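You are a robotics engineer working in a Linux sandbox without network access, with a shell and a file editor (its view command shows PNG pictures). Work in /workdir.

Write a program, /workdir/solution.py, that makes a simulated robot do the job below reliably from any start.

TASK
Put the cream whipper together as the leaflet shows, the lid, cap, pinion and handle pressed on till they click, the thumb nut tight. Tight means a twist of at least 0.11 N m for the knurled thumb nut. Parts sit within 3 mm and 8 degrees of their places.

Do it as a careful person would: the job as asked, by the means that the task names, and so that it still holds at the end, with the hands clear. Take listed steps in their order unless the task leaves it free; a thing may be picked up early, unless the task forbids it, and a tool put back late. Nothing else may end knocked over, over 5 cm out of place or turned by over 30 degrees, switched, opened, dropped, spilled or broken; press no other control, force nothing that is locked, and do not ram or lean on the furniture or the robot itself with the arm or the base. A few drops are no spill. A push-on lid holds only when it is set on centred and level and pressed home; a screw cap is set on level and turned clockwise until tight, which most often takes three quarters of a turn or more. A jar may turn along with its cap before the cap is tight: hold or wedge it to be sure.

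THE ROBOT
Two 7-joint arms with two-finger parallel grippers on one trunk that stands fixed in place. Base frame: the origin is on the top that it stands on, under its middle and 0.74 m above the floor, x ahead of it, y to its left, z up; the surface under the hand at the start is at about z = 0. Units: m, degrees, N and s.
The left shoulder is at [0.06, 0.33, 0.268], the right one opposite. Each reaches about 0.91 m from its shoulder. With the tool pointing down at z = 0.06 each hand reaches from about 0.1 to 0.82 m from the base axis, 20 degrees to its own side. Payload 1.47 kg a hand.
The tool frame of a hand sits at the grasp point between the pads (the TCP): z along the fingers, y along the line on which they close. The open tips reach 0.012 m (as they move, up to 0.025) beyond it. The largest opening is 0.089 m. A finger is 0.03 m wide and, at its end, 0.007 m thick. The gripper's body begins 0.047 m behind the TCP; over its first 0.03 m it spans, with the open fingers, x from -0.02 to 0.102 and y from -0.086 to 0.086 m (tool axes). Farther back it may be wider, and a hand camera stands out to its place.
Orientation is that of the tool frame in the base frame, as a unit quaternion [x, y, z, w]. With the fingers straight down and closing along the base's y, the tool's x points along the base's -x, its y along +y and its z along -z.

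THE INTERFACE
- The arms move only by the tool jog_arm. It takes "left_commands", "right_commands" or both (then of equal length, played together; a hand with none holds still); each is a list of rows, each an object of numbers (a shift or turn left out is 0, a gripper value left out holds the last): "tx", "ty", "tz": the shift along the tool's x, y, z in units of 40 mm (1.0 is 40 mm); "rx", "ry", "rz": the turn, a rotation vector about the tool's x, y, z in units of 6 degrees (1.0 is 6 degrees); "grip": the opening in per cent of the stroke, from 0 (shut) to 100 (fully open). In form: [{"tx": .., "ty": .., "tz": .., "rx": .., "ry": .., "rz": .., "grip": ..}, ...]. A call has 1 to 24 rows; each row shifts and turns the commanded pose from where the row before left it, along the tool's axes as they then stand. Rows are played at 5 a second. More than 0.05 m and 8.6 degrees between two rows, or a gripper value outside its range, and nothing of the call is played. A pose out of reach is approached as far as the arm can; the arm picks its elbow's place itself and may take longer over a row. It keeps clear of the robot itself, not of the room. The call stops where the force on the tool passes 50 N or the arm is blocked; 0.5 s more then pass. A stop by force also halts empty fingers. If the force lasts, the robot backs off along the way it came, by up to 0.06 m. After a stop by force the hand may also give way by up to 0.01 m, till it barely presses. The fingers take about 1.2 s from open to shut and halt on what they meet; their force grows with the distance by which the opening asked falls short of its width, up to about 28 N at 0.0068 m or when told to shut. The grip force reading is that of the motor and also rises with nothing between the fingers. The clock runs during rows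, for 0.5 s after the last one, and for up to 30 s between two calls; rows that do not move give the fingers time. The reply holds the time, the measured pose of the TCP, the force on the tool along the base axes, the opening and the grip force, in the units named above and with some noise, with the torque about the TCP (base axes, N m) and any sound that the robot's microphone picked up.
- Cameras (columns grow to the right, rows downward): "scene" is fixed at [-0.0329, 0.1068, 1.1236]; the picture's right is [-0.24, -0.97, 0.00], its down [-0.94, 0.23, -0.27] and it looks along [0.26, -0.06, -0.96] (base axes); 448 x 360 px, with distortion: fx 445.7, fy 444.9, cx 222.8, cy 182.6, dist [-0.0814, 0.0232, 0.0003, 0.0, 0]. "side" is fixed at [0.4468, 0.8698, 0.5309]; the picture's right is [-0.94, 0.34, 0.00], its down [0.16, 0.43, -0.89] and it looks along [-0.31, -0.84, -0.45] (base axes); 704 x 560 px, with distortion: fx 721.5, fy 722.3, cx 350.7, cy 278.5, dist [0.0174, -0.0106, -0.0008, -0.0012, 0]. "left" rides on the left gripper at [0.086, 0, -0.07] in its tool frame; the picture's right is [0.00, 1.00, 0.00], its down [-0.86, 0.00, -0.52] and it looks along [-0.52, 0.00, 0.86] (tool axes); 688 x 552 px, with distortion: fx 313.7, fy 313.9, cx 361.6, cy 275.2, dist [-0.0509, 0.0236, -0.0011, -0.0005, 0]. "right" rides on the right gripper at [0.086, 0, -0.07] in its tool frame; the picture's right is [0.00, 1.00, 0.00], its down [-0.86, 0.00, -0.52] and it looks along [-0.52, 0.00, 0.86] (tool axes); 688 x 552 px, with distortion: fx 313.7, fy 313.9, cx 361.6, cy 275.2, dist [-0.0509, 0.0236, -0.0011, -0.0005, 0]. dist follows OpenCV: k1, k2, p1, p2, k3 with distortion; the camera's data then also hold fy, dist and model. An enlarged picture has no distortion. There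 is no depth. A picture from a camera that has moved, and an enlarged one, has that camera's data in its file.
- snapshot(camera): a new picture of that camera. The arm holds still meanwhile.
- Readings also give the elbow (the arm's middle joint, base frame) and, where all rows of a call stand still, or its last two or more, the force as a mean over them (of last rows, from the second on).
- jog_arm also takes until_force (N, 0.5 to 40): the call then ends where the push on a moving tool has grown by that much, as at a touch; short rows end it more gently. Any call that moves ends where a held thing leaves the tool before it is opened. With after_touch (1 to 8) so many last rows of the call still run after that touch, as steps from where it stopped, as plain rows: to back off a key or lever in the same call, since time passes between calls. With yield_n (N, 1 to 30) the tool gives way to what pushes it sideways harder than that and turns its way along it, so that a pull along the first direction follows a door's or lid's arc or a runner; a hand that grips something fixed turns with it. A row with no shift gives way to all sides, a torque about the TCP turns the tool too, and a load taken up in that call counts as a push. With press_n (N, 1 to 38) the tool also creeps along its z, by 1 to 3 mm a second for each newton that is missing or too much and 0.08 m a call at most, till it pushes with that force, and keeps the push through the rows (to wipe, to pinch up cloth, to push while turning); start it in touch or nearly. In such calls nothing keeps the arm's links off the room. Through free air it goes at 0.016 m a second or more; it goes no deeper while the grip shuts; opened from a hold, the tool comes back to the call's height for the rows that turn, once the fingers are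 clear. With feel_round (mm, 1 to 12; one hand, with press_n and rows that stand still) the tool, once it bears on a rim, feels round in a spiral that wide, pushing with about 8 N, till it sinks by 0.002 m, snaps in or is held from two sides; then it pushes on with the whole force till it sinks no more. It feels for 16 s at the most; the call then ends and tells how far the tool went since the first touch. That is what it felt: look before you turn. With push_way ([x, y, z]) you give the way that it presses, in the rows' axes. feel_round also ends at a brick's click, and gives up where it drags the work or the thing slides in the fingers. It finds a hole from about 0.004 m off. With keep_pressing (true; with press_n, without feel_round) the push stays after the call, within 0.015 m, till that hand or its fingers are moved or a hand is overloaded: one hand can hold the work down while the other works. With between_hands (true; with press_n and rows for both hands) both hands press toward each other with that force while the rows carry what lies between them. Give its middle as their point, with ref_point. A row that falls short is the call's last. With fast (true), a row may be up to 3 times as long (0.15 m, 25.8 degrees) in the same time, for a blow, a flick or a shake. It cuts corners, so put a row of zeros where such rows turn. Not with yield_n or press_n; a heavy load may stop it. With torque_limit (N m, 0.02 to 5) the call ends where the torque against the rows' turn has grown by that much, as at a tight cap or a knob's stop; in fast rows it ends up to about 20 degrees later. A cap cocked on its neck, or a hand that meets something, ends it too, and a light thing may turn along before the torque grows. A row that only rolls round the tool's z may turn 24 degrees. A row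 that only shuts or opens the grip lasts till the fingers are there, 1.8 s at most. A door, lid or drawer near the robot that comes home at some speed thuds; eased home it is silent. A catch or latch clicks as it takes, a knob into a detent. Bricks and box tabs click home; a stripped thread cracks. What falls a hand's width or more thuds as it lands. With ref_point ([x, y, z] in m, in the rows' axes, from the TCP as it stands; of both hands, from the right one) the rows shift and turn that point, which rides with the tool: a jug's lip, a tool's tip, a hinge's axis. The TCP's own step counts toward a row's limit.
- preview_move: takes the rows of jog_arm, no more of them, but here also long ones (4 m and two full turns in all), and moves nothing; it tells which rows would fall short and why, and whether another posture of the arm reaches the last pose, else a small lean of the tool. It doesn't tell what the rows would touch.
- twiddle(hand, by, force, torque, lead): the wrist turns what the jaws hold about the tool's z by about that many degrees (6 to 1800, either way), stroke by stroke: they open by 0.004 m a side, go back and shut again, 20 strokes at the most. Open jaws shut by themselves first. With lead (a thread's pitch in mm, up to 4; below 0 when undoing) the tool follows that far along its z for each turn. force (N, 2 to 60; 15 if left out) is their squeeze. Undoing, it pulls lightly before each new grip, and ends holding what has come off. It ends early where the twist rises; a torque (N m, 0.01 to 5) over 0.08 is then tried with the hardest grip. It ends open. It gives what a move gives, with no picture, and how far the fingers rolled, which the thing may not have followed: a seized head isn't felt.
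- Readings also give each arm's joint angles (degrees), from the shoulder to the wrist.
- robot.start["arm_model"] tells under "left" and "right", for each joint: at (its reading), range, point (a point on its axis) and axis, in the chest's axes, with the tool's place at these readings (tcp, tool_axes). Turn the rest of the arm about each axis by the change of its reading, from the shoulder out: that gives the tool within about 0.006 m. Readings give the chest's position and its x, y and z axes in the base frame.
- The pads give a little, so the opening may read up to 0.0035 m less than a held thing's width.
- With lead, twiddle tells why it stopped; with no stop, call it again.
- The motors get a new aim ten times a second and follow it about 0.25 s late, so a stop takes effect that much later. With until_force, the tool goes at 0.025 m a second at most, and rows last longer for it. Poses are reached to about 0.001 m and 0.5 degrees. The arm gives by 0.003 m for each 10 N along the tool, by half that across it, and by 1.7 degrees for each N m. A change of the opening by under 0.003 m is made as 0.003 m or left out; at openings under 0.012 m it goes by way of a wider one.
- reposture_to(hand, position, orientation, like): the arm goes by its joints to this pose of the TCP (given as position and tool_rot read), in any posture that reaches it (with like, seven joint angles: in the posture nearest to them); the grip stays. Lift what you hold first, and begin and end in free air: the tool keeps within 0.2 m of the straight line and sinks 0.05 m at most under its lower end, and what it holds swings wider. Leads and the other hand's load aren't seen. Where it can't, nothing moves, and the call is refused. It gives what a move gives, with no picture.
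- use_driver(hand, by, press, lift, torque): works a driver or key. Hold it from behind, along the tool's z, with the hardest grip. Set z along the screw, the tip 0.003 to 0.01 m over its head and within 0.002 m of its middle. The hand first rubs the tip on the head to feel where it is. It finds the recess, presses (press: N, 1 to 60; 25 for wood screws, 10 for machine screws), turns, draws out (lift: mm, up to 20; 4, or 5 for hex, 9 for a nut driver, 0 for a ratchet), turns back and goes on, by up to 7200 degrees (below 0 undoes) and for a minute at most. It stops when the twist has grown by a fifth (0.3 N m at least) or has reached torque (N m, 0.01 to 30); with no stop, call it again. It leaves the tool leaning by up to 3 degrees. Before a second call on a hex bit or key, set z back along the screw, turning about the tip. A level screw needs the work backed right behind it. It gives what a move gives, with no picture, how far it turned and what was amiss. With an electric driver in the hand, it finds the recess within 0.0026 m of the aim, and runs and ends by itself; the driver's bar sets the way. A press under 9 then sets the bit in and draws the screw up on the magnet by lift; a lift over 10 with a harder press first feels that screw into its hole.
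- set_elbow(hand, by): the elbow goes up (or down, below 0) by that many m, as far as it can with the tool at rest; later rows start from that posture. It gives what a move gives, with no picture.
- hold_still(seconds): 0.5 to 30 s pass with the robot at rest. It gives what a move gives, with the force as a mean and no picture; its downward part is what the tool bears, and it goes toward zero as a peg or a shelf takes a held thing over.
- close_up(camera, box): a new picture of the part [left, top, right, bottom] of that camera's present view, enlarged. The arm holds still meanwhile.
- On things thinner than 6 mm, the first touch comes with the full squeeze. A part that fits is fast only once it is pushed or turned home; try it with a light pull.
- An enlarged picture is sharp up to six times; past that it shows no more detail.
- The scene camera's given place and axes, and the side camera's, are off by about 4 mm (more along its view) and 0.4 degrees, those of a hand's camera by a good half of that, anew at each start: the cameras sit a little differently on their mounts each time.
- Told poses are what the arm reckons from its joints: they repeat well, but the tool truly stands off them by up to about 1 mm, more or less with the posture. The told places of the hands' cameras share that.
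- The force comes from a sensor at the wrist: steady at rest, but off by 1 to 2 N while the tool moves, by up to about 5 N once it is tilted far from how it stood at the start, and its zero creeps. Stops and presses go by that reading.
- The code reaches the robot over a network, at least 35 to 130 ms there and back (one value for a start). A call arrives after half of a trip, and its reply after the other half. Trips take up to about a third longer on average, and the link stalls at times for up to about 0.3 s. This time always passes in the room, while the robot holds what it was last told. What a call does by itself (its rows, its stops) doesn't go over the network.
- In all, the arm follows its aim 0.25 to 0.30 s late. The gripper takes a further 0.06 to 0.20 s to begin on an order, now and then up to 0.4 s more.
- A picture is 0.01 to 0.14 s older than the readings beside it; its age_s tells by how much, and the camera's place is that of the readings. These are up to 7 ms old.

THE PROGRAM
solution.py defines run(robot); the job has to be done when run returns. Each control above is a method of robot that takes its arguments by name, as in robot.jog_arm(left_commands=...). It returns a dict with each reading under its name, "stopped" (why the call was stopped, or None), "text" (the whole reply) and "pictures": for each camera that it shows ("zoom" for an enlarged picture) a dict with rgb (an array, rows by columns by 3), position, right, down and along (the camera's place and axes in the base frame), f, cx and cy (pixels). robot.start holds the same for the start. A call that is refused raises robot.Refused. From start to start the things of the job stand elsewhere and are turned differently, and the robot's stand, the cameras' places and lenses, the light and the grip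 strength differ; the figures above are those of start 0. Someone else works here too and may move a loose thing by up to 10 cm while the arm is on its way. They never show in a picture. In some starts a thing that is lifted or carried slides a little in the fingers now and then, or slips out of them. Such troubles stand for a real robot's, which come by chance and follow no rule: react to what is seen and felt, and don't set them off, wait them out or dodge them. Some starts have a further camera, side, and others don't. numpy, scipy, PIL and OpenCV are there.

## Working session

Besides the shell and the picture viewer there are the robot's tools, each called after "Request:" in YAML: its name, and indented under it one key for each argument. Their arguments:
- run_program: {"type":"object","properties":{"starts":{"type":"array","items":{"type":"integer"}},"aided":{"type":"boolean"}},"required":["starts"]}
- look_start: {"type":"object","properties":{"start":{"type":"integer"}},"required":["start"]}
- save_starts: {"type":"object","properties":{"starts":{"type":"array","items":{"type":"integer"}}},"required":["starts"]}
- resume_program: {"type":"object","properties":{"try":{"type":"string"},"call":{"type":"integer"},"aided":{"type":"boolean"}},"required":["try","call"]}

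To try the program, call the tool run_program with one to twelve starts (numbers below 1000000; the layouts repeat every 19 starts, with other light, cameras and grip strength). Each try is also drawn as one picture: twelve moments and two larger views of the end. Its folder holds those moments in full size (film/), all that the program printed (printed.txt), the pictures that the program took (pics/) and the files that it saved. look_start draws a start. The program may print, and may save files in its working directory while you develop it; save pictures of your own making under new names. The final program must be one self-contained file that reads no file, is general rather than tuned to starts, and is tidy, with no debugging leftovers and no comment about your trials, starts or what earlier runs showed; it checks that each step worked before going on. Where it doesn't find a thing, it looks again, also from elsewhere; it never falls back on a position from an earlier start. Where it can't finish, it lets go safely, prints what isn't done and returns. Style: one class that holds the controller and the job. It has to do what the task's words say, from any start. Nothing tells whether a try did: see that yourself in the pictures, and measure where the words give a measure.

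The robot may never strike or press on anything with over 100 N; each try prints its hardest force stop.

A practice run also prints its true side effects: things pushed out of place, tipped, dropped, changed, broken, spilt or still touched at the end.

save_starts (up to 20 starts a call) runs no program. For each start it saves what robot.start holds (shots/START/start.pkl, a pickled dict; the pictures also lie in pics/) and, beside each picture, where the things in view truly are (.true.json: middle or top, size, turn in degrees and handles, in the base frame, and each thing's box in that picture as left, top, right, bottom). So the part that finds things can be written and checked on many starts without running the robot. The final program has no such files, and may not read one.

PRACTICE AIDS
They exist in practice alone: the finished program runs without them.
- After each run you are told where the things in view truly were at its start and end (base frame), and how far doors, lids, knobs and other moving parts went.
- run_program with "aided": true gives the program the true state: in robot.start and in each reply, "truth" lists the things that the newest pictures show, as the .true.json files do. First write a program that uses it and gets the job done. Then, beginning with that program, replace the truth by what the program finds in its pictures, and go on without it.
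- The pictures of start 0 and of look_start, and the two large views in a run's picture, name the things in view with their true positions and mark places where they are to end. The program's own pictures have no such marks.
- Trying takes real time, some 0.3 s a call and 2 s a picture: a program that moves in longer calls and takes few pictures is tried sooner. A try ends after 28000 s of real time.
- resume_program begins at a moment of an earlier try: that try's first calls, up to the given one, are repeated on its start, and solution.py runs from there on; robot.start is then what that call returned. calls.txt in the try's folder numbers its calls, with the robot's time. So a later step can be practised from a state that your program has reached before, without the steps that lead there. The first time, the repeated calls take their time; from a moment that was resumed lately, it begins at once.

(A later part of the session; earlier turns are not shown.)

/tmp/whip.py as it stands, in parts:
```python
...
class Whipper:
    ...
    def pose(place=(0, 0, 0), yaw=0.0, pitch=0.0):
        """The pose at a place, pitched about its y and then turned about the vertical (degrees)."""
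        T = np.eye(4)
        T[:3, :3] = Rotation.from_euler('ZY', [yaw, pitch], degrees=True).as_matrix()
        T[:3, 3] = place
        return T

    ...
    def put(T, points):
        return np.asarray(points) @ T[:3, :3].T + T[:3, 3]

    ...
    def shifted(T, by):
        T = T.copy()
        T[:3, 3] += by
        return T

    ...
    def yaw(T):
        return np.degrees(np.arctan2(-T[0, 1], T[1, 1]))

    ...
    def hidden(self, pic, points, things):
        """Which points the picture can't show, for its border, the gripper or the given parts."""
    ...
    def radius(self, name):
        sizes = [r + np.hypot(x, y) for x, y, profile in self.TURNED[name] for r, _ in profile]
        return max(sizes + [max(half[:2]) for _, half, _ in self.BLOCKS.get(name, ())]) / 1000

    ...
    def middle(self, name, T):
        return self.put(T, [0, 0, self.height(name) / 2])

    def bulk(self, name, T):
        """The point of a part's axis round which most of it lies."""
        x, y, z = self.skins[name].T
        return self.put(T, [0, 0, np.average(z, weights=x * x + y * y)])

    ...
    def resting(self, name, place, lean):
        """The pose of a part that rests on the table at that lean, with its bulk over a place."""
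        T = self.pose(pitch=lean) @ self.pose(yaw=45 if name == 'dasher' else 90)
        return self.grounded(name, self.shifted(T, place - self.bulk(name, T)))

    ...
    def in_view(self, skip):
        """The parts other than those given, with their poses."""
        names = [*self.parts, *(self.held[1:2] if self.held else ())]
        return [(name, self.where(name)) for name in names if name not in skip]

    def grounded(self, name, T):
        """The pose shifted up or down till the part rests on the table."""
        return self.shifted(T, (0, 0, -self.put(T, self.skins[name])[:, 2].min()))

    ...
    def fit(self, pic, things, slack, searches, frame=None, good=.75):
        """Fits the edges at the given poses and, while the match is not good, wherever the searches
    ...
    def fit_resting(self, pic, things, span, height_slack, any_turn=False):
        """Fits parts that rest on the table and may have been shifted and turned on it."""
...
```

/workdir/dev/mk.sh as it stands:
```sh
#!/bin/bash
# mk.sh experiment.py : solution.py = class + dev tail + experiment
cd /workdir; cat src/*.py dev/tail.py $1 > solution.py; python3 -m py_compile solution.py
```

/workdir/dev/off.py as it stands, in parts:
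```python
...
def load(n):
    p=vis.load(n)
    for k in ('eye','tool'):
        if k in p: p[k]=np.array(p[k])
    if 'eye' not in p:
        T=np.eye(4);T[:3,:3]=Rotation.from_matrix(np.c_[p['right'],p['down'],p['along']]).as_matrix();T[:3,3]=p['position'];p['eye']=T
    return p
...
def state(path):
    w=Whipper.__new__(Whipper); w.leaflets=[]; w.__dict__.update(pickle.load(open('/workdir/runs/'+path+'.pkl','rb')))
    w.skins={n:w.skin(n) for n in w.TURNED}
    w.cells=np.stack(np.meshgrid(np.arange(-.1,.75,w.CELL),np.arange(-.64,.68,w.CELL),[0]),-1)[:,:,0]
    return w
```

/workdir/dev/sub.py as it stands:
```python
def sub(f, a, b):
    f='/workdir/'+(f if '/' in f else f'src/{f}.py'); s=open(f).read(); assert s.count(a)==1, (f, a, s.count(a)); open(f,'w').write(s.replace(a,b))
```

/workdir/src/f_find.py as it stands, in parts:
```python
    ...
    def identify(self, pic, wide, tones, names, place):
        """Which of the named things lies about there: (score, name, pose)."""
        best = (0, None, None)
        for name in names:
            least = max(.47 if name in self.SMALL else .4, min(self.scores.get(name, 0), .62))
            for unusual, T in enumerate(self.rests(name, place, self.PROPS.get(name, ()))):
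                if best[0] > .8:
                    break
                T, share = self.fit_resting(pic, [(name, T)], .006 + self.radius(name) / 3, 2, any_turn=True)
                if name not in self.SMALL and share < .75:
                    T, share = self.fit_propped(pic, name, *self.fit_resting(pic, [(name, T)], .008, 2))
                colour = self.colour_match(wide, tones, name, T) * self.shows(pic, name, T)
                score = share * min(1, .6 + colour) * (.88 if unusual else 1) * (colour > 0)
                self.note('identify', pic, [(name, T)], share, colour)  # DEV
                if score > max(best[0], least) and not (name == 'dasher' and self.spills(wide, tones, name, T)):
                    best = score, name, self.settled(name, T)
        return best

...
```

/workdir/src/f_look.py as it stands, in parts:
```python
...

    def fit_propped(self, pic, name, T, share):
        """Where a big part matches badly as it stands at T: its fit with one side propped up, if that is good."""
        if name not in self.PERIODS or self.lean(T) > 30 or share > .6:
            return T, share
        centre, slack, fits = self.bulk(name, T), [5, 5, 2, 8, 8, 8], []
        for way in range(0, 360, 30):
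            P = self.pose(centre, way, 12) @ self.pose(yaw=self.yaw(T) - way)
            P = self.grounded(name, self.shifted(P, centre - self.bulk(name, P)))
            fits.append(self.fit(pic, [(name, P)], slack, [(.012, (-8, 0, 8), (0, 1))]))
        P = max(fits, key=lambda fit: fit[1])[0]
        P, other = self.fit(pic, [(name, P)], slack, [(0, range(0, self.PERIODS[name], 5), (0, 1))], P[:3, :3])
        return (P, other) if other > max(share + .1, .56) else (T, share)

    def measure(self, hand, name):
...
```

```bash
cd /workdir; cat dev/e19.py dev/cy.sh dev/sm.sh dev/full.py dev/tail.py; ls runs | tail -12
```

```text
# practice only: I let go of parts over their neighbours, and see whether they are got back
class Stress(Dev):
    ORDER = None
    def get(self, name):
        if not self.held:
            if name not in self.parts: self.find(name)
            self.fetch(name)
    def take(self, name):
        if self.held: return
        if name not in self.parts: self.find(name)
        way, P = self.plan(name, self.failures)
        if not way: return self.fetch(name)
        self.pick(name, way)
    def recover(self, setback):
        self.n += 1
        if self.n > 3 and 'not found' in str(setback): raise setback
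        super().recover(setback)
        self.dump(f'c{self.cycle}_{self.n}')
    def true(self, name):
        t = [t for t in self.call('snapshot', camera='scene')['truth'] if t['name'].split()[-1] == name]
        t = t or [t for t in self.call('snapshot', camera=self.active)['truth'] if t['name'].split()[-1] == name]
        return t and (np.array(t[0]['centre']) * 1000, t[0]['tilt'])
    def assemble(self):
        self.cycle = self.n = 0
        self.persist(self.survey)
        for hand in (self.active, self.other(self.active)):
            self.persist(self.calibrate, hand)
        rng = np.random.default_rng(int(self.parts['jar'][0, 3] * 1e6))
        steps = list(self.STEPS)
        self.TRIES = 9; dead = set()
        for name in self.ORDER or ['dasher', 'spacer', 'ring', 'dasher', 'spacer', 'ring', 'dasher', 'ring', 'wheel']:
            if name in dead: continue
            self.cycle += 1; self.n = 0
            self.failures, self.misses, self.cramped, self.nudges, self.unclear = [], 0, 0, [], 0
            tag = 'before'
            try:
                self.persist(self.take, name)
                hand = self.held[0]
                later = [n for n in steps[steps.index(name) + 1:] if n in self.parts] + ['jar']
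                weights = np.array([{'lid': 5, 'wheel': 2.5, 'jar': .7}.get(n, 1) for n in later])
                for _ in range(12):
                    target = rng.choice(later, p=weights / weights.sum())
                    a = rng.uniform(0, 6.28)
                    r = rng.uniform(.065, .08) + self.radius(name) / 2 if target == 'jar' else (self.radius(target) + self.radius(name) * .7) * rng.uniform(0, 1) ** .5
                    shift = (self.parts[target][:3, 3] + [r * np.cos(a), r * np.sin(a), 0] - self.middle(name, self.where(name))) * [1, 1, 0]
                    balls = np.vstack([self.obstacles(), self.idle_arm(self.other(hand))])
                    path = self.raised(hand, self.level_path(hand, self.shifted(self.aims[hand], shift), False, np.zeros(2)), balls)
                    if max(P[2, 3] for P in path) < .4 and self.can_follow(hand, path, balls): break
                else:
                    print('CYCLE', self.cycle, name, 'no target'); self.put_aside(); continue
                self.move(hand, path[-1], .02, path[:-1])
                self.parts[name], self.held = self.where(name), None
                self.grip(hand, self.STROKE)
                self.rise(hand, .1)
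                tag = f'on {target} truly {self.true(name)}'
                print('LETTING GO', name, tag)
                self.n = 0
                first = [True]
                def get():
                    if first: 
                        first.pop(); raise self.Setback(f'the {name} was let go', name)
                    self.get(name)
                self.persist(get)
                print('CYCLE', self.cycle, name, tag, 'OK after', self.n, 'call', self.calls)
            except (self.Setback, self.robot.Refused) as e:
                print('CYCLE', self.cycle, name, tag, 'FAILED', e, 'call', self.calls); dead.add(name)
            with contextlib.suppress(self.Setback, self.robot.Refused):
                if self.held: self.put_aside()
def run(robot):
    w = Stress(robot)
    w.assemble()
    w.dump('end')
#!/bin/bash
for d in /workdir/runs/$1*; do echo "${d##*/}"; grep -E "^(Setback|CYCLE|Traceback)" $d/log.txt | grep -v "was let go" | sed -E 's/Setback: (the )?/!/; s/array//; s/ +/ /g; s/there is no room to take the/cramped/; s/is not where it was/gone/; s/has slipped out of the fingers/slip/' | uniq -c | sed -E 's/^ *1 //; s/^ *([0-9]+) /\1x/' | awk '/^CYCLE/ {print $0 " :: " s; s=""; next} {s = s " " $0}' | cut -c7-330; done
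#!/bin/bash
# sm.sh prefix : one summary per try
for d in /workdir/runs/$1*; do echo -n "${d##*/}: "; grep -E "^(Setback|== dump|Not done|The whip|REFUSED|Traceback)" $d/log.txt | sed -E 's/^== dump end call ([0-9]+) t ([0-9]+).*cpu/END \1 \2s cpu/; s/^== dump (...).*/\1/; s/^REFUSED.*/REF/; s/Setback: the /!/; s/ in the fingers//' | uniq -c | sed -E 's/^ *1 //; s/^ *([0-9]+) /\1x/' | tr "\n" " " | cut -c1-${2:-420}; done
def run(robot):
    w = Dev(robot)
    w.assemble()
    w.dump('end')


import json, time
np.set_printoptions(precision=2, suppress=True, linewidth=200)
class Dev(Whipper):
    count = 0
    def keep(self, pic, tag='', **extra):
        self.count += 1
        name = 'k%03d_%s' % (self.count, tag)
        cv2.imwrite(name + '.png', pic['rgb'][..., ::-1])
        d = {k: v for k, v in {**pic, **extra}.items() if k != 'rgb' and isinstance(k, str)}
        json.dump(d, open(name + '.json', 'w'), default=lambda v: v.tolist())
        return name
    def from_truth(self):
        for t in self.robot.start['truth']:
            n = t['name'].split()[-1]
            if n in self.TURNED:
                self.parts[n] = self.pose([*t['centre'][:2], 0], t['yaw'])
                if t['tilt'] > 20:
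                    self.parts[n] = self.pose(t['centre'], t['yaw'], t['tilt']) @ self.pose([0, 0, -self.height(n) / 2])
            elif n == 'leaflet':
                u, v = np.meshgrid(np.linspace(-.21, .21, 22), np.linspace(0, 1, 17))
                P = self.put(self.pose([*t['centre'][:2], 0], t['yaw']), np.c_[u.ravel(), (v.ravel() - .5) * .193, v.ravel() * .265])
                self.scenery['leaflet'] = np.c_[P, np.full(len(P), .014)]
    def note(self, tag, pic, things, share, colour=None):
        n, T = things[0]
        name = self.keep(pic, tag + '_' + n, things=things, share=share, others=self.in_view([n for n, _ in things]))
        line = f'{name} s{100 * share:.0f} at {T[:3, 3] * 1000} lean {self.lean(T):.1f} yaw {self.yaw(T):.1f}'
        if tag == 'load':
            a, b = self.held[2], np.linalg.inv(pic['tool']) @ T
            line += f' own {b[:3, 3] * 1000} change {(b[:3, 3] - a[:3, 3]) * 1000} rot {np.degrees(Rotation.from_matrix(b[:3, :3] @ a[:3, :3].T).as_rotvec())}'
        for t in self.state.get('truth', []):
            if t['name'].split()[-1] == n and tag != 'identify':
                line += f' ERR {(self.middle(n, T) - t["centre"]) * 1000} tilt {t["tilt"]}'
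        print(line)
    def tell(self, hand, tag=''):
        s = self.state
        print(' ', tag, hand[0], 't', s['t'], 'F', s[hand + '_wrist_force'], 'M', s[hand + '_ft_torque'], 'w', s[hand + '_grip_width'])
    def miss(self, name, goal, tag):
        hand = self.held[0]
        self.tell(hand, f'{tag} {name} miss {(self.where(name)[:3, 3] - goal[:3, 3]) * 1000} aim-off {(self.tool(hand) - self.aims[hand])[:3, 3] * 1000} tilt {180 - self.lean(self.tool(hand)):.0f}')
    calls = 0
    def call(self, control, **arguments):
        self.calls += 1
        try:
            reply = super().call(control, **arguments)
        except self.robot.Refused as e:
            print('REFUSED', self.calls, control, np.round(self.state[arguments.get('hand', 'left') + '_joint angles']), {k: np.round(v, 3) if k in ('position', 'like', 'orientation') else v for k, v in arguments.items() if 'commands' not in k}, e)
            raise
        except self.Setback:
            print('   SLIP', self.calls, control, self.state['t'], 'at', self.tool(self.active)[:3, 3] * 1000, self.state.get('heard'))
            raise
        if control == 'reposture_to':
            q = np.array(reply[arguments['hand'] + '_joint angles'])
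            if np.abs(q - arguments['like']).max() > 25 or q[5] < 0: print('   POSTURE', self.calls, arguments['hand'], q.round(), np.round(arguments['like']))
        seen = self.__dict__.setdefault('seen', {})
        for t in reply.get('truth') or []:
            n, c = t['name'].split()[-1], np.array(t['centre'])
            if n in seen and n != 'paddle' and np.linalg.norm(seen[n] - c) > .004 and n not in (self.placed, *(self.held or ())[1:2], *self.built[1:]):
                print('   TRUTH', n, seen[n] * 1000, '->', c * 1000, 'tilt', t['tilt'], 'call', self.calls)
            seen[n] = c
        extra = [l for l in reply['text'].split('\n') if l and not l.startswith(('stops so far', 'head pan', 'left_', 'right_', 'chest', 't:', 'left joints', 'right joints'))]
        extra = [l.split('; the commanded pose now')[0].replace('the force on the tool changed by as much as was asked', 'touch') for l in extra]
        if control == 'preview_move': extra = [l[:200] for l in extra if 'short' in l]
        if control not in ('snapshot', 'close_up') and (reply.get('stopped') or extra): print('   >', self.calls, control, self.state['t'], extra)
        return reply
    def dump(self, tag):
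        import pickle
        pickle.dump({k: v for k, v in self.__dict__.items() if k not in ('robot', 'state', 'cells', 'skins')}, open(f'state_{tag}.pkl', 'wb'))
        print('== dump', tag, 'call', self.calls, 't', self.state['t'], 'cpu', round(time.process_time()))
def resumed(robot, path):
    import pickle
    w = Dev.__new__(Dev); w.__dict__.update(pickle.load(open('/workdir/runs/' + path + '.pkl', 'rb')))
    w.robot, w.state = robot, dict(robot.start)
    w.failures = []; w.nudges = []; w.unclear = 0
    if 'leaflets' not in w.__dict__: w.leaflets = [w.leaflet]
    w.skins = {name: w.skin(name) for name in w.TURNED}
    w.cells = np.stack(np.meshgrid(np.arange(-.1, .75, w.CELL), np.arange(-.64, .68, w.CELL), [0]), -1)[:, :, 0]
    return w
import sys
sys.stdout = open('log.txt', 'w', buffering=1)
038_start214
038_start215
038_start216
038_start217
038_start218
040_start215
041_start214
041_start215
042_start209
042_start212
042_start214
042_start215
```

```bash
cd /workdir; cat dev/off.py dev/t_ring.py dev/t_ident.py; ls -t v | head -5; dev/cy.sh 042
```

```text
# offline access to the class
import sys,glob,json,pickle,numpy as np,cv2
sys.path.insert(0,'/workdir/dev')
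import vis
from scipy.spatial.transform import Rotation
np.set_printoptions(precision=2,suppress=True,linewidth=200)
ns={}
src=''.join(open(f).read() for f in sorted(glob.glob('/workdir/src/*.py')))
open('/tmp/whip.py','w').write(src)
exec(compile(src,'/tmp/whip.py','exec'),ns)
Whipper=ns['Whipper']
W=Whipper.__new__(Whipper)
def load(n):
    p=vis.load(n)
    for k in ('eye','tool'):
        if k in p: p[k]=np.array(p[k])
    if 'eye' not in p:
        T=np.eye(4);T[:3,:3]=Rotation.from_matrix(np.c_[p['right'],p['down'],p['along']]).as_matrix();T[:3,3]=p['position'];p['eye']=T
    return p
def overlay(pic,things,others=(),scale=1,crop=False,text=''):
    im=cv2.resize(pic['rgb'][...,::-1].copy(),None,fx=scale,fy=scale,interpolation=cv2.INTER_CUBIC)
    P,t=W.outline(pic,things,others)
    if len(P):
        q,n=W.in_picture(pic,P,t); o,c=W.edge_offsets(pic,q,n,3)
        for a,oo,cc in zip(q,o,c):
            col=(0,255,0) if cc>.5 and abs(oo)<2 else (255,0,255)
            cv2.circle(im,tuple(np.round(((a+.5)*scale-.5)*16).astype(int)),14,col,-1,cv2.LINE_AA,4)
        if crop:
            a=np.maximum((q.min(0)-20)*scale,0).astype(int);b=((q.max(0)+20)*scale).astype(int); im=im[a[1]:b[1],a[0]:b[0]].copy()
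    im=cv2.rotate(im,cv2.ROTATE_180)
    cv2.putText(im,text,(3,14),0,.45,(0,255,255),1)
    return im
def truth(s):
    T={}
    for f in glob.glob(f'/workdir/shots/{s%19}/pics/*.true.json'):
        for t in json.load(open(f))['things']: T[t['name'].split()[-1]]=t
    return T
class Fake:
    Refused=Exception
    def __init__(s,n): s.start=pickle.load(open(f'/workdir/shots/{n}/start.pkl','rb'))
def world(n):
    w=Whipper(Fake(n))
    for k,t in truth(n).items():
        if k in w.TURNED and k not in ('bowl',):
            w.parts[k]=w.pose([*t['centre'][:2],0],t['yaw'])
            if t['tilt']>20: w.parts[k]=w.pose(t['centre'],t['yaw'],t['tilt'])@w.pose([0,0,-w.height(k)/2])
        elif k=='leaflet':
            w.leaflets=[w.pose([*t['centre'][:2],0],t['yaw']+90)]
    return w
def state(path):
    w=Whipper.__new__(Whipper); w.leaflets=[]; w.__dict__.update(pickle.load(open('/workdir/runs/'+path+'.pkl','rb')))
    w.skins={n:w.skin(n) for n in w.TURNED}
    w.cells=np.stack(np.meshgrid(np.arange(-.1,.75,w.CELL),np.arange(-.64,.68,w.CELL),[0]),-1)[:,:,0]
    return w
from off import *
import time
for run,ks in (('027_start46',None),('025_start49',None)):
    w=state(run+'/state_ring'); w.held=None; w.parts.pop('ring',None)
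    for f in sorted(glob.glob(f'/workdir/runs/{run}/k*_identify_ring.png'))[1:7]:
        p=load(f); T0=np.array(p['things'][0][1])
        if p['share']>.5: continue
        t=time.time(); out=[]
        for lean in (0,)+w.PROPS['ring']:
            T,s=w.fit_resting(p,[('ring',w.resting('ring',T0[:3,3]*[1,1,0],lean))],.006+w.radius('ring')/3,2,any_turn=True)
            if s<.75: T,s=w.fit_resting(p,[('ring',T)],.008,2)
            out.append((s,lean,T))
        s,lean,T=max(out,key=lambda o:o[0])
        print(run,f[-22:-18],[round(o[0],2) for o in out],w.middle('ring',T)*1000,round(w.lean(T)),'low',w.put(T,w.skins['ring'])[:,2].min().round(4),round(time.time()-t,1))
from off import *
import time,collections
from multiprocessing import Pool
def one(s):
    out=[]
    w=Whipper(Fake(s%19)); tr=truth(s); log=[]
    w.note=lambda tag,pic,th,share,col=0: log.append((th[0][0],round(w.lean(th[0][1])),share,col,th[0][1]))
    for f in sorted(glob.glob(f'runs/014_start{s}/k*.png')):
        p=load(f)
        if 'wide' in f:
            wide=p; clear=w.uncovered(p); tones=w.against_table(p,clear); continue
        if 'zoom' not in f: continue
        n=f.split('_')[-1][:-4]; c=np.array([*p['truth']['centre'][:2],0])
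        sp=[x for x in w.patches(wide,tones,clear,n) if np.linalg.norm(x[2]-c)<.04]
        if not sp: out.append((n,f,None)); continue
        log.clear(); t0=time.time()
        sc,m,T=w.identify(p,wide,tones,w.SMALL if n in w.SMALL else [n],sp[0][2])
        sco=sorted([(round(float(sh*min(1,.6+co)*(1 if l==w.RESTS.get(a,(0,))[0] else .85)),2),a,l) for a,l,sh,co,_ in log if sh*min(1,.6+co)*(1 if l==w.RESTS.get(a,(0,))[0] else .85)>=0])[::-1]
        out.append((n,f,m,sco[:2],np.linalg.norm(w.middle(m,T)[:2]-c[:2])*1e3,(w.yaw(T)-p['truth']['yaw']+180)%360-180,time.time()-t0,sp[0][0],np.linalg.norm(sp[0][2]-c)*1e3))
    return out
cv2.setNumThreads(1)
R=sum(Pool(2).map(one,range(19,29)),[])
for n in W.LOOKS:
    r=[x for x in R if x[0]==n]; ok=[x for x in r if x[2]]
    if not ok: continue
    print(n,len(r),'nospot',[x[1][14:22] for x in r if not x[2]],'scores',np.sort([x[3][0][0] for x in ok]),'err',np.max([x[4] for x in ok]).round(1),'spoterr',np.max([x[8] for x in ok]).round(),'t',np.mean([x[6] for x in ok]).round(1))
    if n in W.SMALL: print('    second',sorted([x[3][1] for x in ok])[-4:])
    for x in ok:
        if x[2]!=n or x[4]>6 or x[3][0][2]!={'pinion':90,'handle':86}.get(n,0) or n in('lid','wheel') and abs(x[5])>3: print('   BAD',x)
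a.png
c.png
b.png
scenesB.png
scenesA.png
042_start209
1 dasher on handle truly (([ 61., 159., 29.]), 90) OK after 1 call 163 :: 
2 spacer on wheel truly (([181., -83., 8.]), 25) OK after 5 call 302 ::  3x!spacer gone. !spacer does not rest properly.
3 ring on pinion truly (([ 162., -183., 4.]), 0) OK after 1 call 360 :: 
4 dasher on pinion truly (([ 228., -235., 29.]), 90) OK after 1 call 430 :: 
5 spacer on wheel truly [] OK after 1 call 485 :: 
6 ring on lid truly (([ 391., -118., 12.]), 8) OK after 1 call 553 :: 
7 dasher on lid truly (([424., -8., 29.]), 90) OK after 2 call 672 ::  !right hand does not get to a place for the dasher.
8 ring on lid truly (([ 374., -140., 13.]), 9) OK after 1 call 722 :: 
9 wheel on jar truly (([176., 9., 7.]), 169) FAILED the wheel is not found call 942 ::  8x!wheel is not found.
042_start212
1 dasher on wheel truly (([ 444., -331., 66.]), 11) OK after 5 call 291 ::  3x!dasher gone. !dasher does not rest properly.
2 spacer on nut truly (([471., -57., 21.]), 0) FAILED the spacer is not found call 571 ::  2x!cramped spacer. 6x!spacer is not found.
3 ring on nut truly (([492., -79., 4.]), 0) OK after 1 call 607 :: 
4 dasher on ring truly (([ 95., -93., 66.]), 10) FAILED the dasher gone call 942 ::  3x!dasher gone. !dasher does not rest properly. !dasher gone. !dasher needs another grasp. 2x!dasher gone.
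5 ring on lid truly (([ 359., -190., 15.]), 11) OK after 1 call 1005 :: 
6 ring on wheel truly (([ 490., -410., 17.]), 13) OK after 2 call 1088 ::  !ring gone.
7 wheel on nut truly (([459., -50., 20.]), 14) OK after 5 call 1196 ::  3x!wheel gone. !wheel does not rest properly.
042_start214
1 dasher on lid truly (([ 322., -364., 29.]), 90) OK after 2 call 209 ::  !dasher gone.
2 spacer on nut truly (([297., 56., 5.]), 0) OK after 1 call 258 :: 
3 ring on lid truly (([ 442., -201., 16.]), 12) OK after 1 call 329 :: 
4 dasher on handle truly (([268., 45., 62.]), 0) OK after 1 call 384 :: 
5 spacer on jar truly (([250., 151., 5.]), 0) OK after 1 call 436 :: 
6 ring on spacer truly (([316., 21., 9.]), 5) OK after 1 call 479 :: 
7 dasher on spacer truly (([309., 103., 29.]), 90) OK after 1 call 559 :: 
8 ring on lid truly (([ 379., -140., 33.]), 31) OK after 6 call 730 ::  3x!ring gone. !ring does not rest properly. !ring gone.
9 wheel on nut truly (([319., 23., 21.]), 17) FAILED the wheel gone call 978 ::  3x!wheel gone. !wheel does not rest properly. 2x!wheel gone. !wheel does not rest properly. !wheel gone.
042_start215
1 dasher on spacer truly (([295., 172., 66.]), 11) FAILED the dasher gone call 307 ::  3x!dasher gone. !dasher does not rest properly. 2x!dasher gone. !dasher does not rest properly. !dasher gone.
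2 spacer before FAILED the spacer slip call 366 ::  !spacer needs another grasp. !right hand does not get to the spacer. !spacer gone. !left hand does not get to the spacer.
3 ring no target :: 
4 ring on lid truly (([173., -7., 40.]), 25) FAILED cramped ring call 468 ::  !ring gone. 7x!cramped ring.
5 wheel on jar truly (([374., 22., 12.]), 0) OK after 1 call 529 :: 
```

```bash
cd /workdir; awk '/LETTING GO ring on lid truly \(array\(\[173/,/CYCLE 4/' runs/042_start215/log.txt | grep -E "identify_ring|measure_ring|Setback|dump" | cut -c1-170 | head -40; echo; awk '/LETTING GO ring on lid truly \(array\(\[ 379/,/CYCLE 8/' runs/042_start214/log.txt | grep -E "identify_ring|measure_ring|Setback|dump" | cut -c1-170 | head -50
```

```text
Setback: the ring was let go.
k189_identify_ring s70 at [180.61  -5.62  -0.31] lean 0.0 yaw 90.0
k190_identify_ring s91 at [174.57  -9.07  33.91] lean 24.0 yaw -90.8
== dump c4_1 call 417 t 791.8 cpu 329
k201_measure_ring s39 at [170.36  -6.77  23.2 ] lean 25.4 yaw -99.7 ERR [ -3.73   1.1  -13.86] tilt 25
Setback: the ring is not where it was.
k202_identify_ring s69 at [180.57  -5.52  -0.56] lean 0.0 yaw 90.0
k203_identify_ring s54 at [175.43  -6.52  20.73] lean 22.3 yaw 10.0
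k204_identify_ring s66 at [176.81 -10.65  31.9 ] lean 32.0 yaw -110.3
k205_identify_ring s33 at [174.63 -10.81  44.21] lean 53.1 yaw -110.0
k206_identify_ring s21 at [184.13 -15.65  54.13] lean 69.7 yaw -130.0
k207_identify_ring s36 at [218.86  15.58  56.57] lean 80.3 yaw 69.1
== dump c4_2 call 432 t 815.9 cpu 347
Setback: there is no room to take the ring.
k218_identify_ring s69 at [179.87  -5.98   1.7 ] lean 0.0 yaw 90.0
k219_identify_ring s63 at [177.81  -8.12  20.48] lean 24.4 yaw -51.2
k220_identify_ring s66 at [176.7  -10.66  31.87] lean 31.8 yaw -110.4
k221_identify_ring s35 at [175.15  -9.91  43.33] lean 50.8 yaw -129.9
k222_identify_ring s22 at [184.77 -15.53  53.54] lean 69.2 yaw -130.0
k223_identify_ring s37 at [218.49  17.86  56.62] lean 80.7 yaw 71.0
== dump c4_3 call 438 t 835.4 cpu 364
Setback: there is no room to take the ring.
k234_identify_ring s68 at [179.89  -5.98   1.59] lean 0.0 yaw 90.0
k235_identify_ring s53 at [175.25  -6.53  20.11] lean 21.9 yaw 10.0
k236_identify_ring s65 at [176.76 -10.4   32.16] lean 31.9 yaw -110.2
k237_identify_ring s32 at [173.13  -8.12  45.13] lean 53.0 yaw -120.0
k238_identify_ring s25 at [185.68 -15.87  53.16] lean 68.6 yaw -130.0
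k239_identify_ring s24 at [219.15   4.89  56.58] lean 80.9 yaw 80.0
== dump c4_4 call 444 t 869.7 cpu 396
Setback: there is no room to take the ring.
k250_identify_ring s68 at [179.85  -6.     1.82] lean 0.0 yaw 90.0
k251_identify_ring s53 at [175.23  -6.35  19.72] lean 22.3 yaw 10.0
k252_identify_ring s66 at [176.65 -10.96  30.71] lean 31.3 yaw -119.3
k253_identify_ring s31 at [173.33  -8.23  44.92] lean 52.5 yaw -120.0
k254_identify_ring s23 at [186.6  -15.91  53.64] lean 69.3 yaw -130.0
k255_identify_ring s26 at [221.8   24.62  56.39] lean 79.5 yaw 81.4
== dump c4_5 call 450 t 904.6 cpu 429
Setback: there is no room to take the ring.
k266_identify_ring s69 at [179.89  -5.98   1.62] lean 0.0 yaw 90.0
k267_identify_ring s53 at [175.3   -6.51  19.89] lean 21.8 yaw 10.0

Setback: the ring was let go.
k205_identify_ring s29 at [ 373.94 -131.83    0.02] lean 0.0 yaw 90.0
k206_identify_ring s38 at [ 377.74 -140.38   20.62] lean 19.2 yaw 79.8
k207_identify_ring s55 at [ 375.7  -139.12   28.98] lean 39.5 yaw -110.0
k208_identify_ring s24 at [ 377.53 -141.04   45.66] lean 54.5 yaw -110.0
k209_identify_ring s17 at [ 383.36 -137.1    53.4 ] lean 68.1 yaw -100.0
k210_identify_ring s18 at [ 340.76 -166.01   56.06] lean 80.8 yaw 90.0
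== dump c8_1 call 598 t 952.8 cpu 189
k223_measure_ring s15 at [ 375.5  -138.87   36.36] lean 39.1 yaw -110.0 ERR [-5.47  1.72  5.88] tilt 31
Setback: the ring is not where it was.
k224_identify_ring s30 at [ 373.3  -139.96    1.32] lean 0.0 yaw 90.0
k225_identify_ring s38 at [ 378.24 -141.22   21.02] lean 19.1 yaw 69.9
k226_identify_ring s47 at [ 374.08 -138.73   32.51] lean 42.0 yaw -120.2
k227_identify_ring s26 at [ 373.45 -138.83   45.48] lean 52.8 yaw -110.0
k228_identify_ring s18 at [ 385.63 -139.08   53.29] lean 69.4 yaw -110.0
k229_identify_ring s27 at [ 399.73 -158.05   56.5 ] lean 81.3 yaw 39.9
k230_identify_ring s6 at [ 460.11 -188.8    -0.01] lean 0.0 yaw 90.0
k231_identify_ring s8 at [ 459.21 -186.97   19.33] lean 18.0 yaw 90.1
k232_identify_ring s9 at [ 465.83 -173.89   36.57] lean 37.9 yaw -160.0
k233_identify_ring s14 at [ 431.96 -189.44   46.69] lean 55.6 yaw 100.0
k234_identify_ring s19 at [ 446.21 -204.38   53.75] lean 72.2 yaw 80.1
k235_identify_ring s19 at [ 441.74 -183.98   56.71] lean 83.5 yaw 0.5
== dump c8_2 call 616 t 989.1 cpu 217
k256_measure_ring s20 at [ 378.31 -142.69   38.16] lean 40.0 yaw -80.0 ERR [-2.64 -3.43  7.65] tilt 31
Setback: the ring is not where it was.
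k257_identify_ring s31 at [ 373.71 -139.71    0.96] lean 0.0 yaw 90.0
k258_identify_ring s36 at [ 380.25 -139.43   21.89] lean 23.0 yaw 50.2
k259_identify_ring s56 at [ 376.06 -139.02   27.71] lean 34.6 yaw 60.1
k260_identify_ring s26 at [ 376.65 -140.13   45.78] lean 54.3 yaw -110.0
k261_identify_ring s17 at [ 383.61 -135.95   52.93] lean 69.2 yaw -100.0
k262_identify_ring s27 at [ 396.69 -168.6    56.54] lean 82.7 yaw 40.0
k263_identify_ring s6 at [ 459.81 -188.63   -0.17] lean 0.0 yaw 90.0
k264_identify_ring s11 at [ 471.42 -174.6    19.44] lean 15.0 yaw -160.0
k265_identify_ring s10 at [ 464.95 -173.54   36.78] lean 38.0 yaw -160.0
k266_identify_ring s14 at [ 432.64 -189.92   46.67] lean 54.9 yaw 100.0
k267_identify_ring s18 at [ 447.35 -203.89   53.65] lean 71.6 yaw 79.0
k268_identify_ring s17 at [ 434.8  -182.12   56.57] lean 83.1 yaw 0.0
== dump c8_3 call 635 t 1035.2 cpu 245
k291_measure_ring s44 at [ 375.64 -138.75   32.23] lean 33.5 yaw 60.1 ERR [-1.8   0.35  1.94] tilt 31
Setback: the ring is not where it was.
k292_identify_ring s31 at [ 373.5  -139.63    1.19] lean 0.0 yaw 90.0
k293_identify_ring s78 at [ 377.37 -139.8    28.37] lean 31.1 yaw 70.9
k294_identify_ring s48 at [ 374.2  -138.47   32.2 ] lean 41.8 yaw -110.0
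k295_identify_ring s26 at [ 373.72 -138.78   46.15] lean 53.2 yaw -110.0
k296_identify_ring s18 at [ 381.46 -135.74   53.24] lean 69.2 yaw -100.0
k297_identify_ring s27 at [ 387.06 -174.36   56.52] lean 81.3 yaw 49.8
== dump c8_4 call 653 t 1082.2 cpu 266
Setback: the ring does not rest properly.
k320_identify_ring s25 at [357.59 -67.92   0.69] lean 0.0 yaw 90.0
k321_identify_ring s33 at [369.57 -65.04  19.99] lean 24.6 yaw 140.1
```

```bash
cd /workdir; cat > dev/t_ring2.py <<'E'
from off import *
import time
from multiprocessing import Pool
cases=[('042_start215','c4_1',k,(173,-7,40,25)) for k in (189,202,218,234)]+[('042_start214','c8_1',k,(379,-140,33,31)) for k in (205,224,257,292)]
def one(c):
    run,st,k,tr=c
    w=state(f'{run}/state_{st}'); w.held=None; w.parts.pop('ring',None)
    p=load(glob.glob(f'/workdir/runs/{run}/k{k}_identify_ring.png')[0]); T0=np.array(p['things'][0][1]); s=f'{run} {k} {tr}\n'
    for hs in (2,8):
        out=[]
        for lean in (0,20,40):
            T,sh=w.fit_resting(p,[('ring',w.resting('ring',T0[:3,3]*[1,1,0],lean))],.006+w.radius('ring')/3,2,any_turn=True)
            if sh<.75: T,sh=w.fit_resting(p,[('ring',T)],.008,hs if lean else 2)
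            hid=w.hidden(p,w.put(T,w.skins['ring']),w.in_view(['ring'])).mean()
            out.append(f'{sh:.2f} hid {hid:.2f} {w.middle("ring",T)*1000} {w.lean(T):.0f}')
        s+=f'   {hs} {out}\n'
    return s
cv2.setNumThreads(1)
print(''.join(Pool(2).map(one,cases)))
E
. dev/env; time python3 dev/t_ring2.py
```

```text
042_start215 189 (173, -7, 40, 25)
   2 ['0.70 hid 0.66 [180.61  -5.61   2.91] 0', '0.55 hid 0.35 [176.24  -7.34  22.41] 22', '0.65 hid 0.16 [175.58  -9.89  34.08] 32']
   8 ['0.70 hid 0.66 [180.61  -5.61   2.91] 0', '0.58 hid 0.43 [177.37  -6.32  15.08] 22', '0.67 hid 0.17 [175.79  -9.95  32.66] 31']
042_start215 202 (173, -7, 40, 25)
   2 ['0.69 hid 0.66 [180.6   -5.48   2.43] 0', '0.53 hid 0.14 [177.35  -8.59  23.27] 8', '0.67 hid 0.15 [175.37  -9.54  34.52] 32']
   8 ['0.69 hid 0.66 [180.6   -5.48   2.43] 0', '0.54 hid 0.12 [176.99  -8.75  25.  ] 8', '0.65 hid 0.17 [175.54  -9.95  32.98] 32']
042_start215 218 (173, -7, 40, 25)
   2 ['0.70 hid 0.65 [179.91  -5.94   4.65] 0', '0.48 hid 0.20 [176.34  -8.29  24.5 ] 15', '0.66 hid 0.14 [175.03 -10.04  34.79] 32']
   8 ['0.70 hid 0.65 [179.91  -5.94   4.65] 0', '0.63 hid 0.11 [175.29 -10.21  38.92] 17', '0.68 hid 0.15 [175.25 -10.06  33.3 ] 31']
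042_start215 234 (173, -7, 40, 25)
   2 ['0.68 hid 0.65 [179.91  -5.96   4.67] 0', '0.58 hid 0.18 [176.04  -7.81  22.74] 16', '0.66 hid 0.13 [175.04 -10.02  34.85] 32']
   8 ['0.68 hid 0.65 [179.91  -5.96   4.67] 0', '0.93 hid 0.00 [172.72  -8.71  38.93] 25', '0.67 hid 0.15 [175.25 -10.12  33.12] 31']
042_start214 205 (379, -140, 33, 31)
   2 ['0.32 hid 0.10 [ 376.08 -132.08    3.46] 0', '0.38 hid 0.03 [ 379.52 -139.15   23.8 ] 19', '0.50 hid 0.05 [ 372.07 -138.     35.29] 37']
   8 ['0.32 hid 0.10 [ 376.08 -132.08    3.46] 0', '0.37 hid 0.03 [ 379.45 -139.42   25.7 ] 20', '0.51 hid 0.05 [ 372.11 -137.98   34.92] 37']
042_start214 224 (379, -140, 33, 31)
   2 ['0.30 hid 0.09 [ 373.28 -140.14    3.52] 0', '0.34 hid 0.02 [ 381.22 -140.6    24.61] 22', '0.54 hid 0.00 [ 377.36 -140.3    30.84] 35']
   8 ['0.30 hid 0.09 [ 373.28 -140.14    3.52] 0', '0.40 hid 0.00 [ 380.14 -141.72   33.74] 27', '0.55 hid 0.00 [ 377.47 -140.14   28.7 ] 34']
042_start214 257 (379, -140, 33, 31)
   2 ['0.30 hid 0.09 [ 373.65 -139.92    3.66] 0', '0.33 hid 0.02 [ 381.62 -140.3    24.1 ] 22', '0.56 hid 0.00 [ 377.69 -139.92   29.71] 34']
   8 ['0.30 hid 0.09 [ 373.65 -139.92    3.66] 0', '0.46 hid 0.02 [ 378.22 -140.24   30.22] 25', '0.54 hid 0.00 [ 377.76 -139.81   28.9 ] 34']
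042_start214 292 (379, -140, 33, 31)
   2 ['0.30 hid 0.09 [ 373.36 -139.79    3.55] 0', '0.42 hid 0.03 [ 378.19 -140.98   23.75] 23', '0.53 hid 0.00 [ 377.61 -139.75   31.42] 35']
   8 ['0.30 hid 0.09 [ 373.36 -139.79    3.55] 0', '0.50 hid 0.02 [ 377.96 -140.24   30.44] 25', '0.54 hid 0.00 [ 377.59 -139.87   28.63] 34']

real	0m30.599s
user	0m59.494s
sys	0m0.275s
```

```bash
cd /workdir; cat > dev/t_ring3.py <<'E'
from off import *
import time
from multiprocessing import Pool
cases=[('042_start215','c4_1',k,(173,-7,40,25)) for k in (189,202,218,234)]+[('042_start214','c8_1',k,(379,-140,33,31)) for k in (205,224,257,292)]
def rock(self,pic,name,T,share):
    for _ in range(3):
        centre=self.bulk(name,T)
        starts=[self.pose(centre,way,7)@self.pose(yaw=-way)@self.shifted(T,-centre) for way in range(0,360,60)]
        P,other=max((self.fit(pic,[(name,P)],[5,5,8,8,8,8],()) for P in starts),key=lambda f:f[1])
        if other<share+.02: break
        T,share=P,other
    return T,share
def one(c):
    run,st,k,tr=c
    w=state(f'{run}/state_{st}'); w.held=None; w.parts.pop('ring',None)
    p=load(glob.glob(f'/workdir/runs/{run}/k{k}_identify_ring.png')[0]); T0=np.array(p['things'][0][1]); s=f'{run} {k} {tr}'
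    out=[]; t=time.time()
    for lean in (0,20,40):
        T,sh=w.fit_resting(p,[('ring',w.resting('ring',T0[:3,3]*[1,1,0],lean))],.006+w.radius('ring')/3,2,any_turn=True)
        if sh<.75: T,sh=w.fit_resting(p,[('ring',T)],.008,2)
        if lean: T,sh=rock(w,p,'ring',T,sh)
        hid=w.hidden(p,w.put(T,w.skins['ring']),w.in_view(['ring'])).mean()
        out.append(f'{sh:.2f} hid {hid:.2f} {w.middle("ring",T)*1000} {w.lean(T):.0f}')
    return s+f'   {out} {time.time()-t:.1f}\n'
cv2.setNumThreads(1)
print(''.join(Pool(2).map(one,cases)))
E
. dev/env; time python3 dev/t_ring3.py
```

```text
042_start215 189 (173, -7, 40, 25)   ['0.70 hid 0.66 [180.61  -5.61   2.91] 0', '0.55 hid 0.35 [176.24  -7.34  22.41] 22', '0.93 hid 0.00 [173.06  -8.56  38.93] 25'] 5.1
042_start215 202 (173, -7, 40, 25)   ['0.69 hid 0.66 [180.6   -5.48   2.43] 0', '0.56 hid 0.12 [177.01  -9.27  28.7 ] 9', '0.92 hid 0.00 [172.72  -8.79  38.95] 25'] 5.3
042_start215 218 (173, -7, 40, 25)   ['0.70 hid 0.65 [179.91  -5.94   4.65] 0', '0.62 hid 0.12 [175.94 -10.29  39.74] 16', '0.93 hid 0.00 [172.7   -8.71  38.97] 25'] 5.9
042_start215 234 (173, -7, 40, 25)   ['0.68 hid 0.65 [179.91  -5.96   4.67] 0', '0.92 hid 0.00 [172.72  -8.71  38.89] 25', '0.93 hid 0.00 [172.72  -8.71  38.92] 25'] 5.9
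042_start214 205 (379, -140, 33, 31)   ['0.32 hid 0.10 [ 376.08 -132.08    3.46] 0', '0.82 hid 0.00 [ 378.5  -140.43   32.15] 31', '0.52 hid 0.04 [ 372.17 -137.92   34.48] 37'] 5.1
042_start214 224 (379, -140, 33, 31)   ['0.30 hid 0.09 [ 373.28 -140.14    3.52] 0', '0.80 hid 0.00 [ 378.64 -140.86   32.32] 31', '0.80 hid 0.00 [ 378.63 -140.86   32.39] 31'] 5.1
042_start214 257 (379, -140, 33, 31)   ['0.30 hid 0.09 [ 373.65 -139.92    3.66] 0', '0.81 hid 0.00 [ 378.91 -140.59   32.14] 31', '0.80 hid 0.00 [ 378.9  -140.58   32.21] 31'] 5.3
042_start214 292 (379, -140, 33, 31)   ['0.30 hid 0.09 [ 373.36 -139.79    3.55] 0', '0.80 hid 0.00 [ 378.75 -140.61   32.09] 31', '0.80 hid 0.00 [ 378.74 -140.6    32.22] 31'] 5.2

real	0m22.126s
user	0m43.005s
sys	0m0.254s
```

```bash
cd /workdir; cat dev/sub.py; cat dev/t_prop.py | head -30; cat > /tmp/ed.py <<'E'
from sub import sub
sub('f_look', '''    def fit_propped(self, pic, name, T, share):
        """Where a big part matches badly as it stands at T: its fit with one side propped up, if that is good."""
        if name not in self.PERIODS or self.lean(T) > 30 or share > .6:
            return T, share
        centre, slack, fits = self.bulk(name, T), [5, 5, 2, 8, 8, 8], []
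        for way in range(0, 360, 30):
            P = self.pose(centre, way, 12) @ self.pose(yaw=self.yaw(T) - way)
            P = self.grounded(name, self.shifted(P, centre - self.bulk(name, P)))
            fits.append(self.fit(pic, [(name, P)], slack, [(.012, (-8, 0, 8), (0, 1))]))
        P = max(fits, key=lambda fit: fit[1])[0]
        P, other = self.fit(pic, [(name, P)], slack, [(0, range(0, self.PERIODS[name], 5), (0, 1))], P[:3, :3])
        return (P, other) if other > max(share + .1, .56) else (T, share)
''', '''    def tipped(self, name, T, by, count):
        """The pose tipped about the part's bulk by some degrees, toward each of a number of sides."""
        centre = self.bulk(name, T)
        return [self.pose(centre, way, by) @ self.pose(yaw=-way) @ self.shifted(T, -centre)
                for way in np.arange(count) * 360 / count]

    def fit_propped(self, pic, name, T, share):
        """Where a big part matches badly at T: its fit with one side propped up, if that is good."""
        P, other, slack = T, share, [5, 5, 2, 8, 8, 8]
        if name in self.PERIODS and self.lean(T) < 30 and share < .6:
            level = self.pose(T[:3, 3], self.yaw(T))
            P = max((self.fit(pic, [(name, self.grounded(name, P))], slack, [(.012, (-8, 0, 8), (0, 1))])
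                     for P in self.tipped(name, level, 12, 12)), key=lambda fit: fit[1])[0]
            P, other = self.fit(pic, [(name, P)], slack, [(0, range(0, self.PERIODS[name], 5), (0, 1))], P[:3, :3])
        elif name in self.PROPS:
            for _ in range(3):
                if self.lean(P) > 4 and .3 < other < .75:
                    P, other = max((self.fit(pic, [(name, P)], [5, 5, 8, 8, 8, 8], ())
                                    for P in self.tipped(name, P, 7, 6)), key=lambda fit: fit[1])
        return (P, other) if other > max(share + .1, .56) else (T, share)
''')
sub('f_find', '''                score = share * min(1, .6 + colour) * (.88 if unusual else 1) * (colour > 0)
''', '''                covered = self.hidden(pic, self.put(T, self.skins[name]), self.in_view([name])).mean()
                score = share * min(1, .6 + colour) * min(1, 1.4 - covered) * (.88 if unusual else 1) * (colour > 0)
''')
E
. dev/env; python3 /tmp/ed.py; python3 dev/t_prop.py 2>&1 | tail -30
```

```text
def sub(f, a, b):
    f='/workdir/'+(f if '/' in f else f'src/{f}.py'); s=open(f).read(); assert s.count(a)==1, (f, a, s.count(a)); open(f,'w').write(s.replace(a,b))
from off import *
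import re, time
from multiprocessing import Pool
w = state('042_start215/state_end'); w.held = None
def one(x):
    f, line = x
    p = load(f); name, T = p['things'][0]; T = np.array(T); w.parts = {n: np.array(P) for n, P in p['others']}
    t = time.time(); P, s = w.fit_propped(p, name, T, p['share'])
    m = re.search(r'ERR \[(.*?)\] tilt (\d+)', line)
    err = np.array(m[1].split(), float) + (w.middle(name, P) - w.middle(name, T)) * 1000 if m else ''
    return f"{f[14:-4]} {p['share']:.2f}->{s:.2f} lean {w.lean(P):.0f} yaw {w.yaw(P):.0f} true {m and m[2]} err {err} {time.time() - t:.0f}s"
jobs = []
for d in sorted(glob.glob('/workdir/runs/04[12]*')) + sorted(glob.glob('/workdir/runs/03[01]*')):
    n = 0
    for line in open(d + '/log.txt'):
        m = re.match(r'(k\d+_measure_(dasher|wheel|lid)) s(\d+) .*lean ([\d.]+)', line)
        if m and int(m[3]) <= 70 and float(m[4]) < 30 and not re.search(r'tilt 1[3-8]\d', line) and n < 9:
            n += 1
            if n % 3 == 1: jobs.append((f'{d}/{m[1]}.png', line))
jobs += [(f'/workdir/runs/042_start215/{k}_identify_dasher.png', '') for k in ('k059', 'k080', 'k093', 'k096')]
cv2.setNumThreads(1)
print('\n'.join(Pool(2).map(one, jobs, 1)))
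042_start214/k370_measure_wheel 0.65->0.65 lean 0 yaw 130 true 0 err [-0.05 -0.75 -0.19] 0s
042_start214/k490_measure_wheel 0.23->0.61 lean 17 yaw 132 true 17 err [-1.07 -1.21  0.47] 3s
042_start214/k749_measure_wheel 0.27->0.68 lean 14 yaw 163 true 14 err [-1.51 -0.22 -0.46] 3s
042_start215/k079_measure_dasher 0.37->0.89 lean 11 yaw 84 true 11 err [-0.03  0.8  -0.61] 5s
042_start215/k330_measure_wheel 0.69->0.69 lean 0 yaw 0 true 0 err [ 0.58 -1.34 -0.16] 0s
030_start57/k149_measure_wheel 0.65->0.65 lean 0 yaw -123 true 0 err [-0.1   0.72 -0.06] 0s
030_start59/k120_measure_wheel 0.66->0.66 lean 0 yaw 166 true 0 err [-1.59  0.47 -0.05] 0s
030_start60/k107_measure_wheel 0.69->0.69 lean 0 yaw 14 true 0 err [-1.06  0.5  -0.29] 0s
030_start61/k179_measure_wheel 0.61->0.61 lean 0 yaw 28 true 0 err [ 1.63  1.69 -0.78] 0s
030_start62/k126_measure_wheel 0.12->0.12 lean 0 yaw 131 true 0 err [ 31.25 -25.85  -0.41] 3s
030_start66/k114_measure_wheel 0.64->0.64 lean 0 yaw 67 true 0 err [ 0.06  0.91 -0.21] 0s
030_start67/k144_measure_wheel 0.69->0.69 lean 0 yaw 130 true 0 err [-0.43 -0.64 -0.08] 0s
030_start69/k135_measure_wheel 0.65->0.65 lean 0 yaw -130 true 0 err [ 0.87 -0.19 -0.28] 0s
030_start71/k108_measure_wheel 0.63->0.63 lean 0 yaw -86 true 0 err [-1.5  -0.24 -0.41] 0s
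030_start72/k139_measure_wheel 0.70->0.70 lean 0 yaw -128 true 0 err [ 0.78 -1.92 -0.17] 0s
030_start74/k135_measure_wheel 0.63->0.63 lean 0 yaw 105 true 0 err [-0.45 -0.1  -0.4 ] 0s
031_start111/k126_measure_wheel 0.68->0.68 lean 0 yaw 44 true 0 err [-0.1  -0.85 -0.02] 0s
031_start77/k125_measure_wheel 0.65->0.65 lean 0 yaw -84 true 0 err [-0.3   1.37 -0.31] 0s
031_start78/k115_measure_wheel 0.63->0.63 lean 0 yaw -134 true 0 err [ 0.62  0.38 -0.14] 0s
031_start79/k115_measure_wheel 0.63->0.63 lean 0 yaw 14 true 0 err [ 0.23  0.79 -0.22] 0s
031_start82/k144_measure_wheel 0.65->0.65 lean 0 yaw 124 true 0 err [ 0.02 -0.64 -0.54] 0s
031_start83/k066_measure_dasher 0.14->0.14 lean 0 yaw 81 true 0 err [26.18 45.45 -0.45] 5s
031_start84/k130_measure_wheel 0.62->0.62 lean 0 yaw 160 true 0 err [ 0.12 -0.63  0.07] 0s
031_start87/k151_measure_wheel 0.63->0.63 lean 0 yaw 144 true 0 err [-1.07  0.86 -0.39] 0s
031_start89/k127_measure_wheel 0.64->0.64 lean 0 yaw -152 true 0 err [ 0.18  0.14 -0.25] 0s
031_start92/k143_measure_wheel 0.66->0.66 lean 0 yaw 44 true 0 err [-0.26  0.82  0.06] 0s
042_start215/k059_identify_dasher 0.42->0.86 lean 11 yaw 84 true None err  5s
042_start215/k080_identify_dasher 0.36->0.87 lean 11 yaw 84 true None err  5s
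042_start215/k093_identify_dasher 0.25->0.89 lean 11 yaw 84 true None err  5s
042_start215/k096_identify_dasher 0.23->0.23 lean 0 yaw 85 true None err  5s
```

```bash
cd /workdir; python3 dev/lint.py; dev/mk.sh dev/e19.py
```

```text
stored never read {'stdout', 'lost'}
undefined {'true', 'take', 'dump', 'miss', 'keep', 'ORDER', 'get', '__dict__', 'note', 'tell', 'scenery'}
long [777, 1082, 1518, 1565, 1655, 1679, 1925, 1933, 1940, 1943, 1950, 1953, 1957, 1961, 1964, 1965, 1967, 1971, 2027, 2028, 2030]
```

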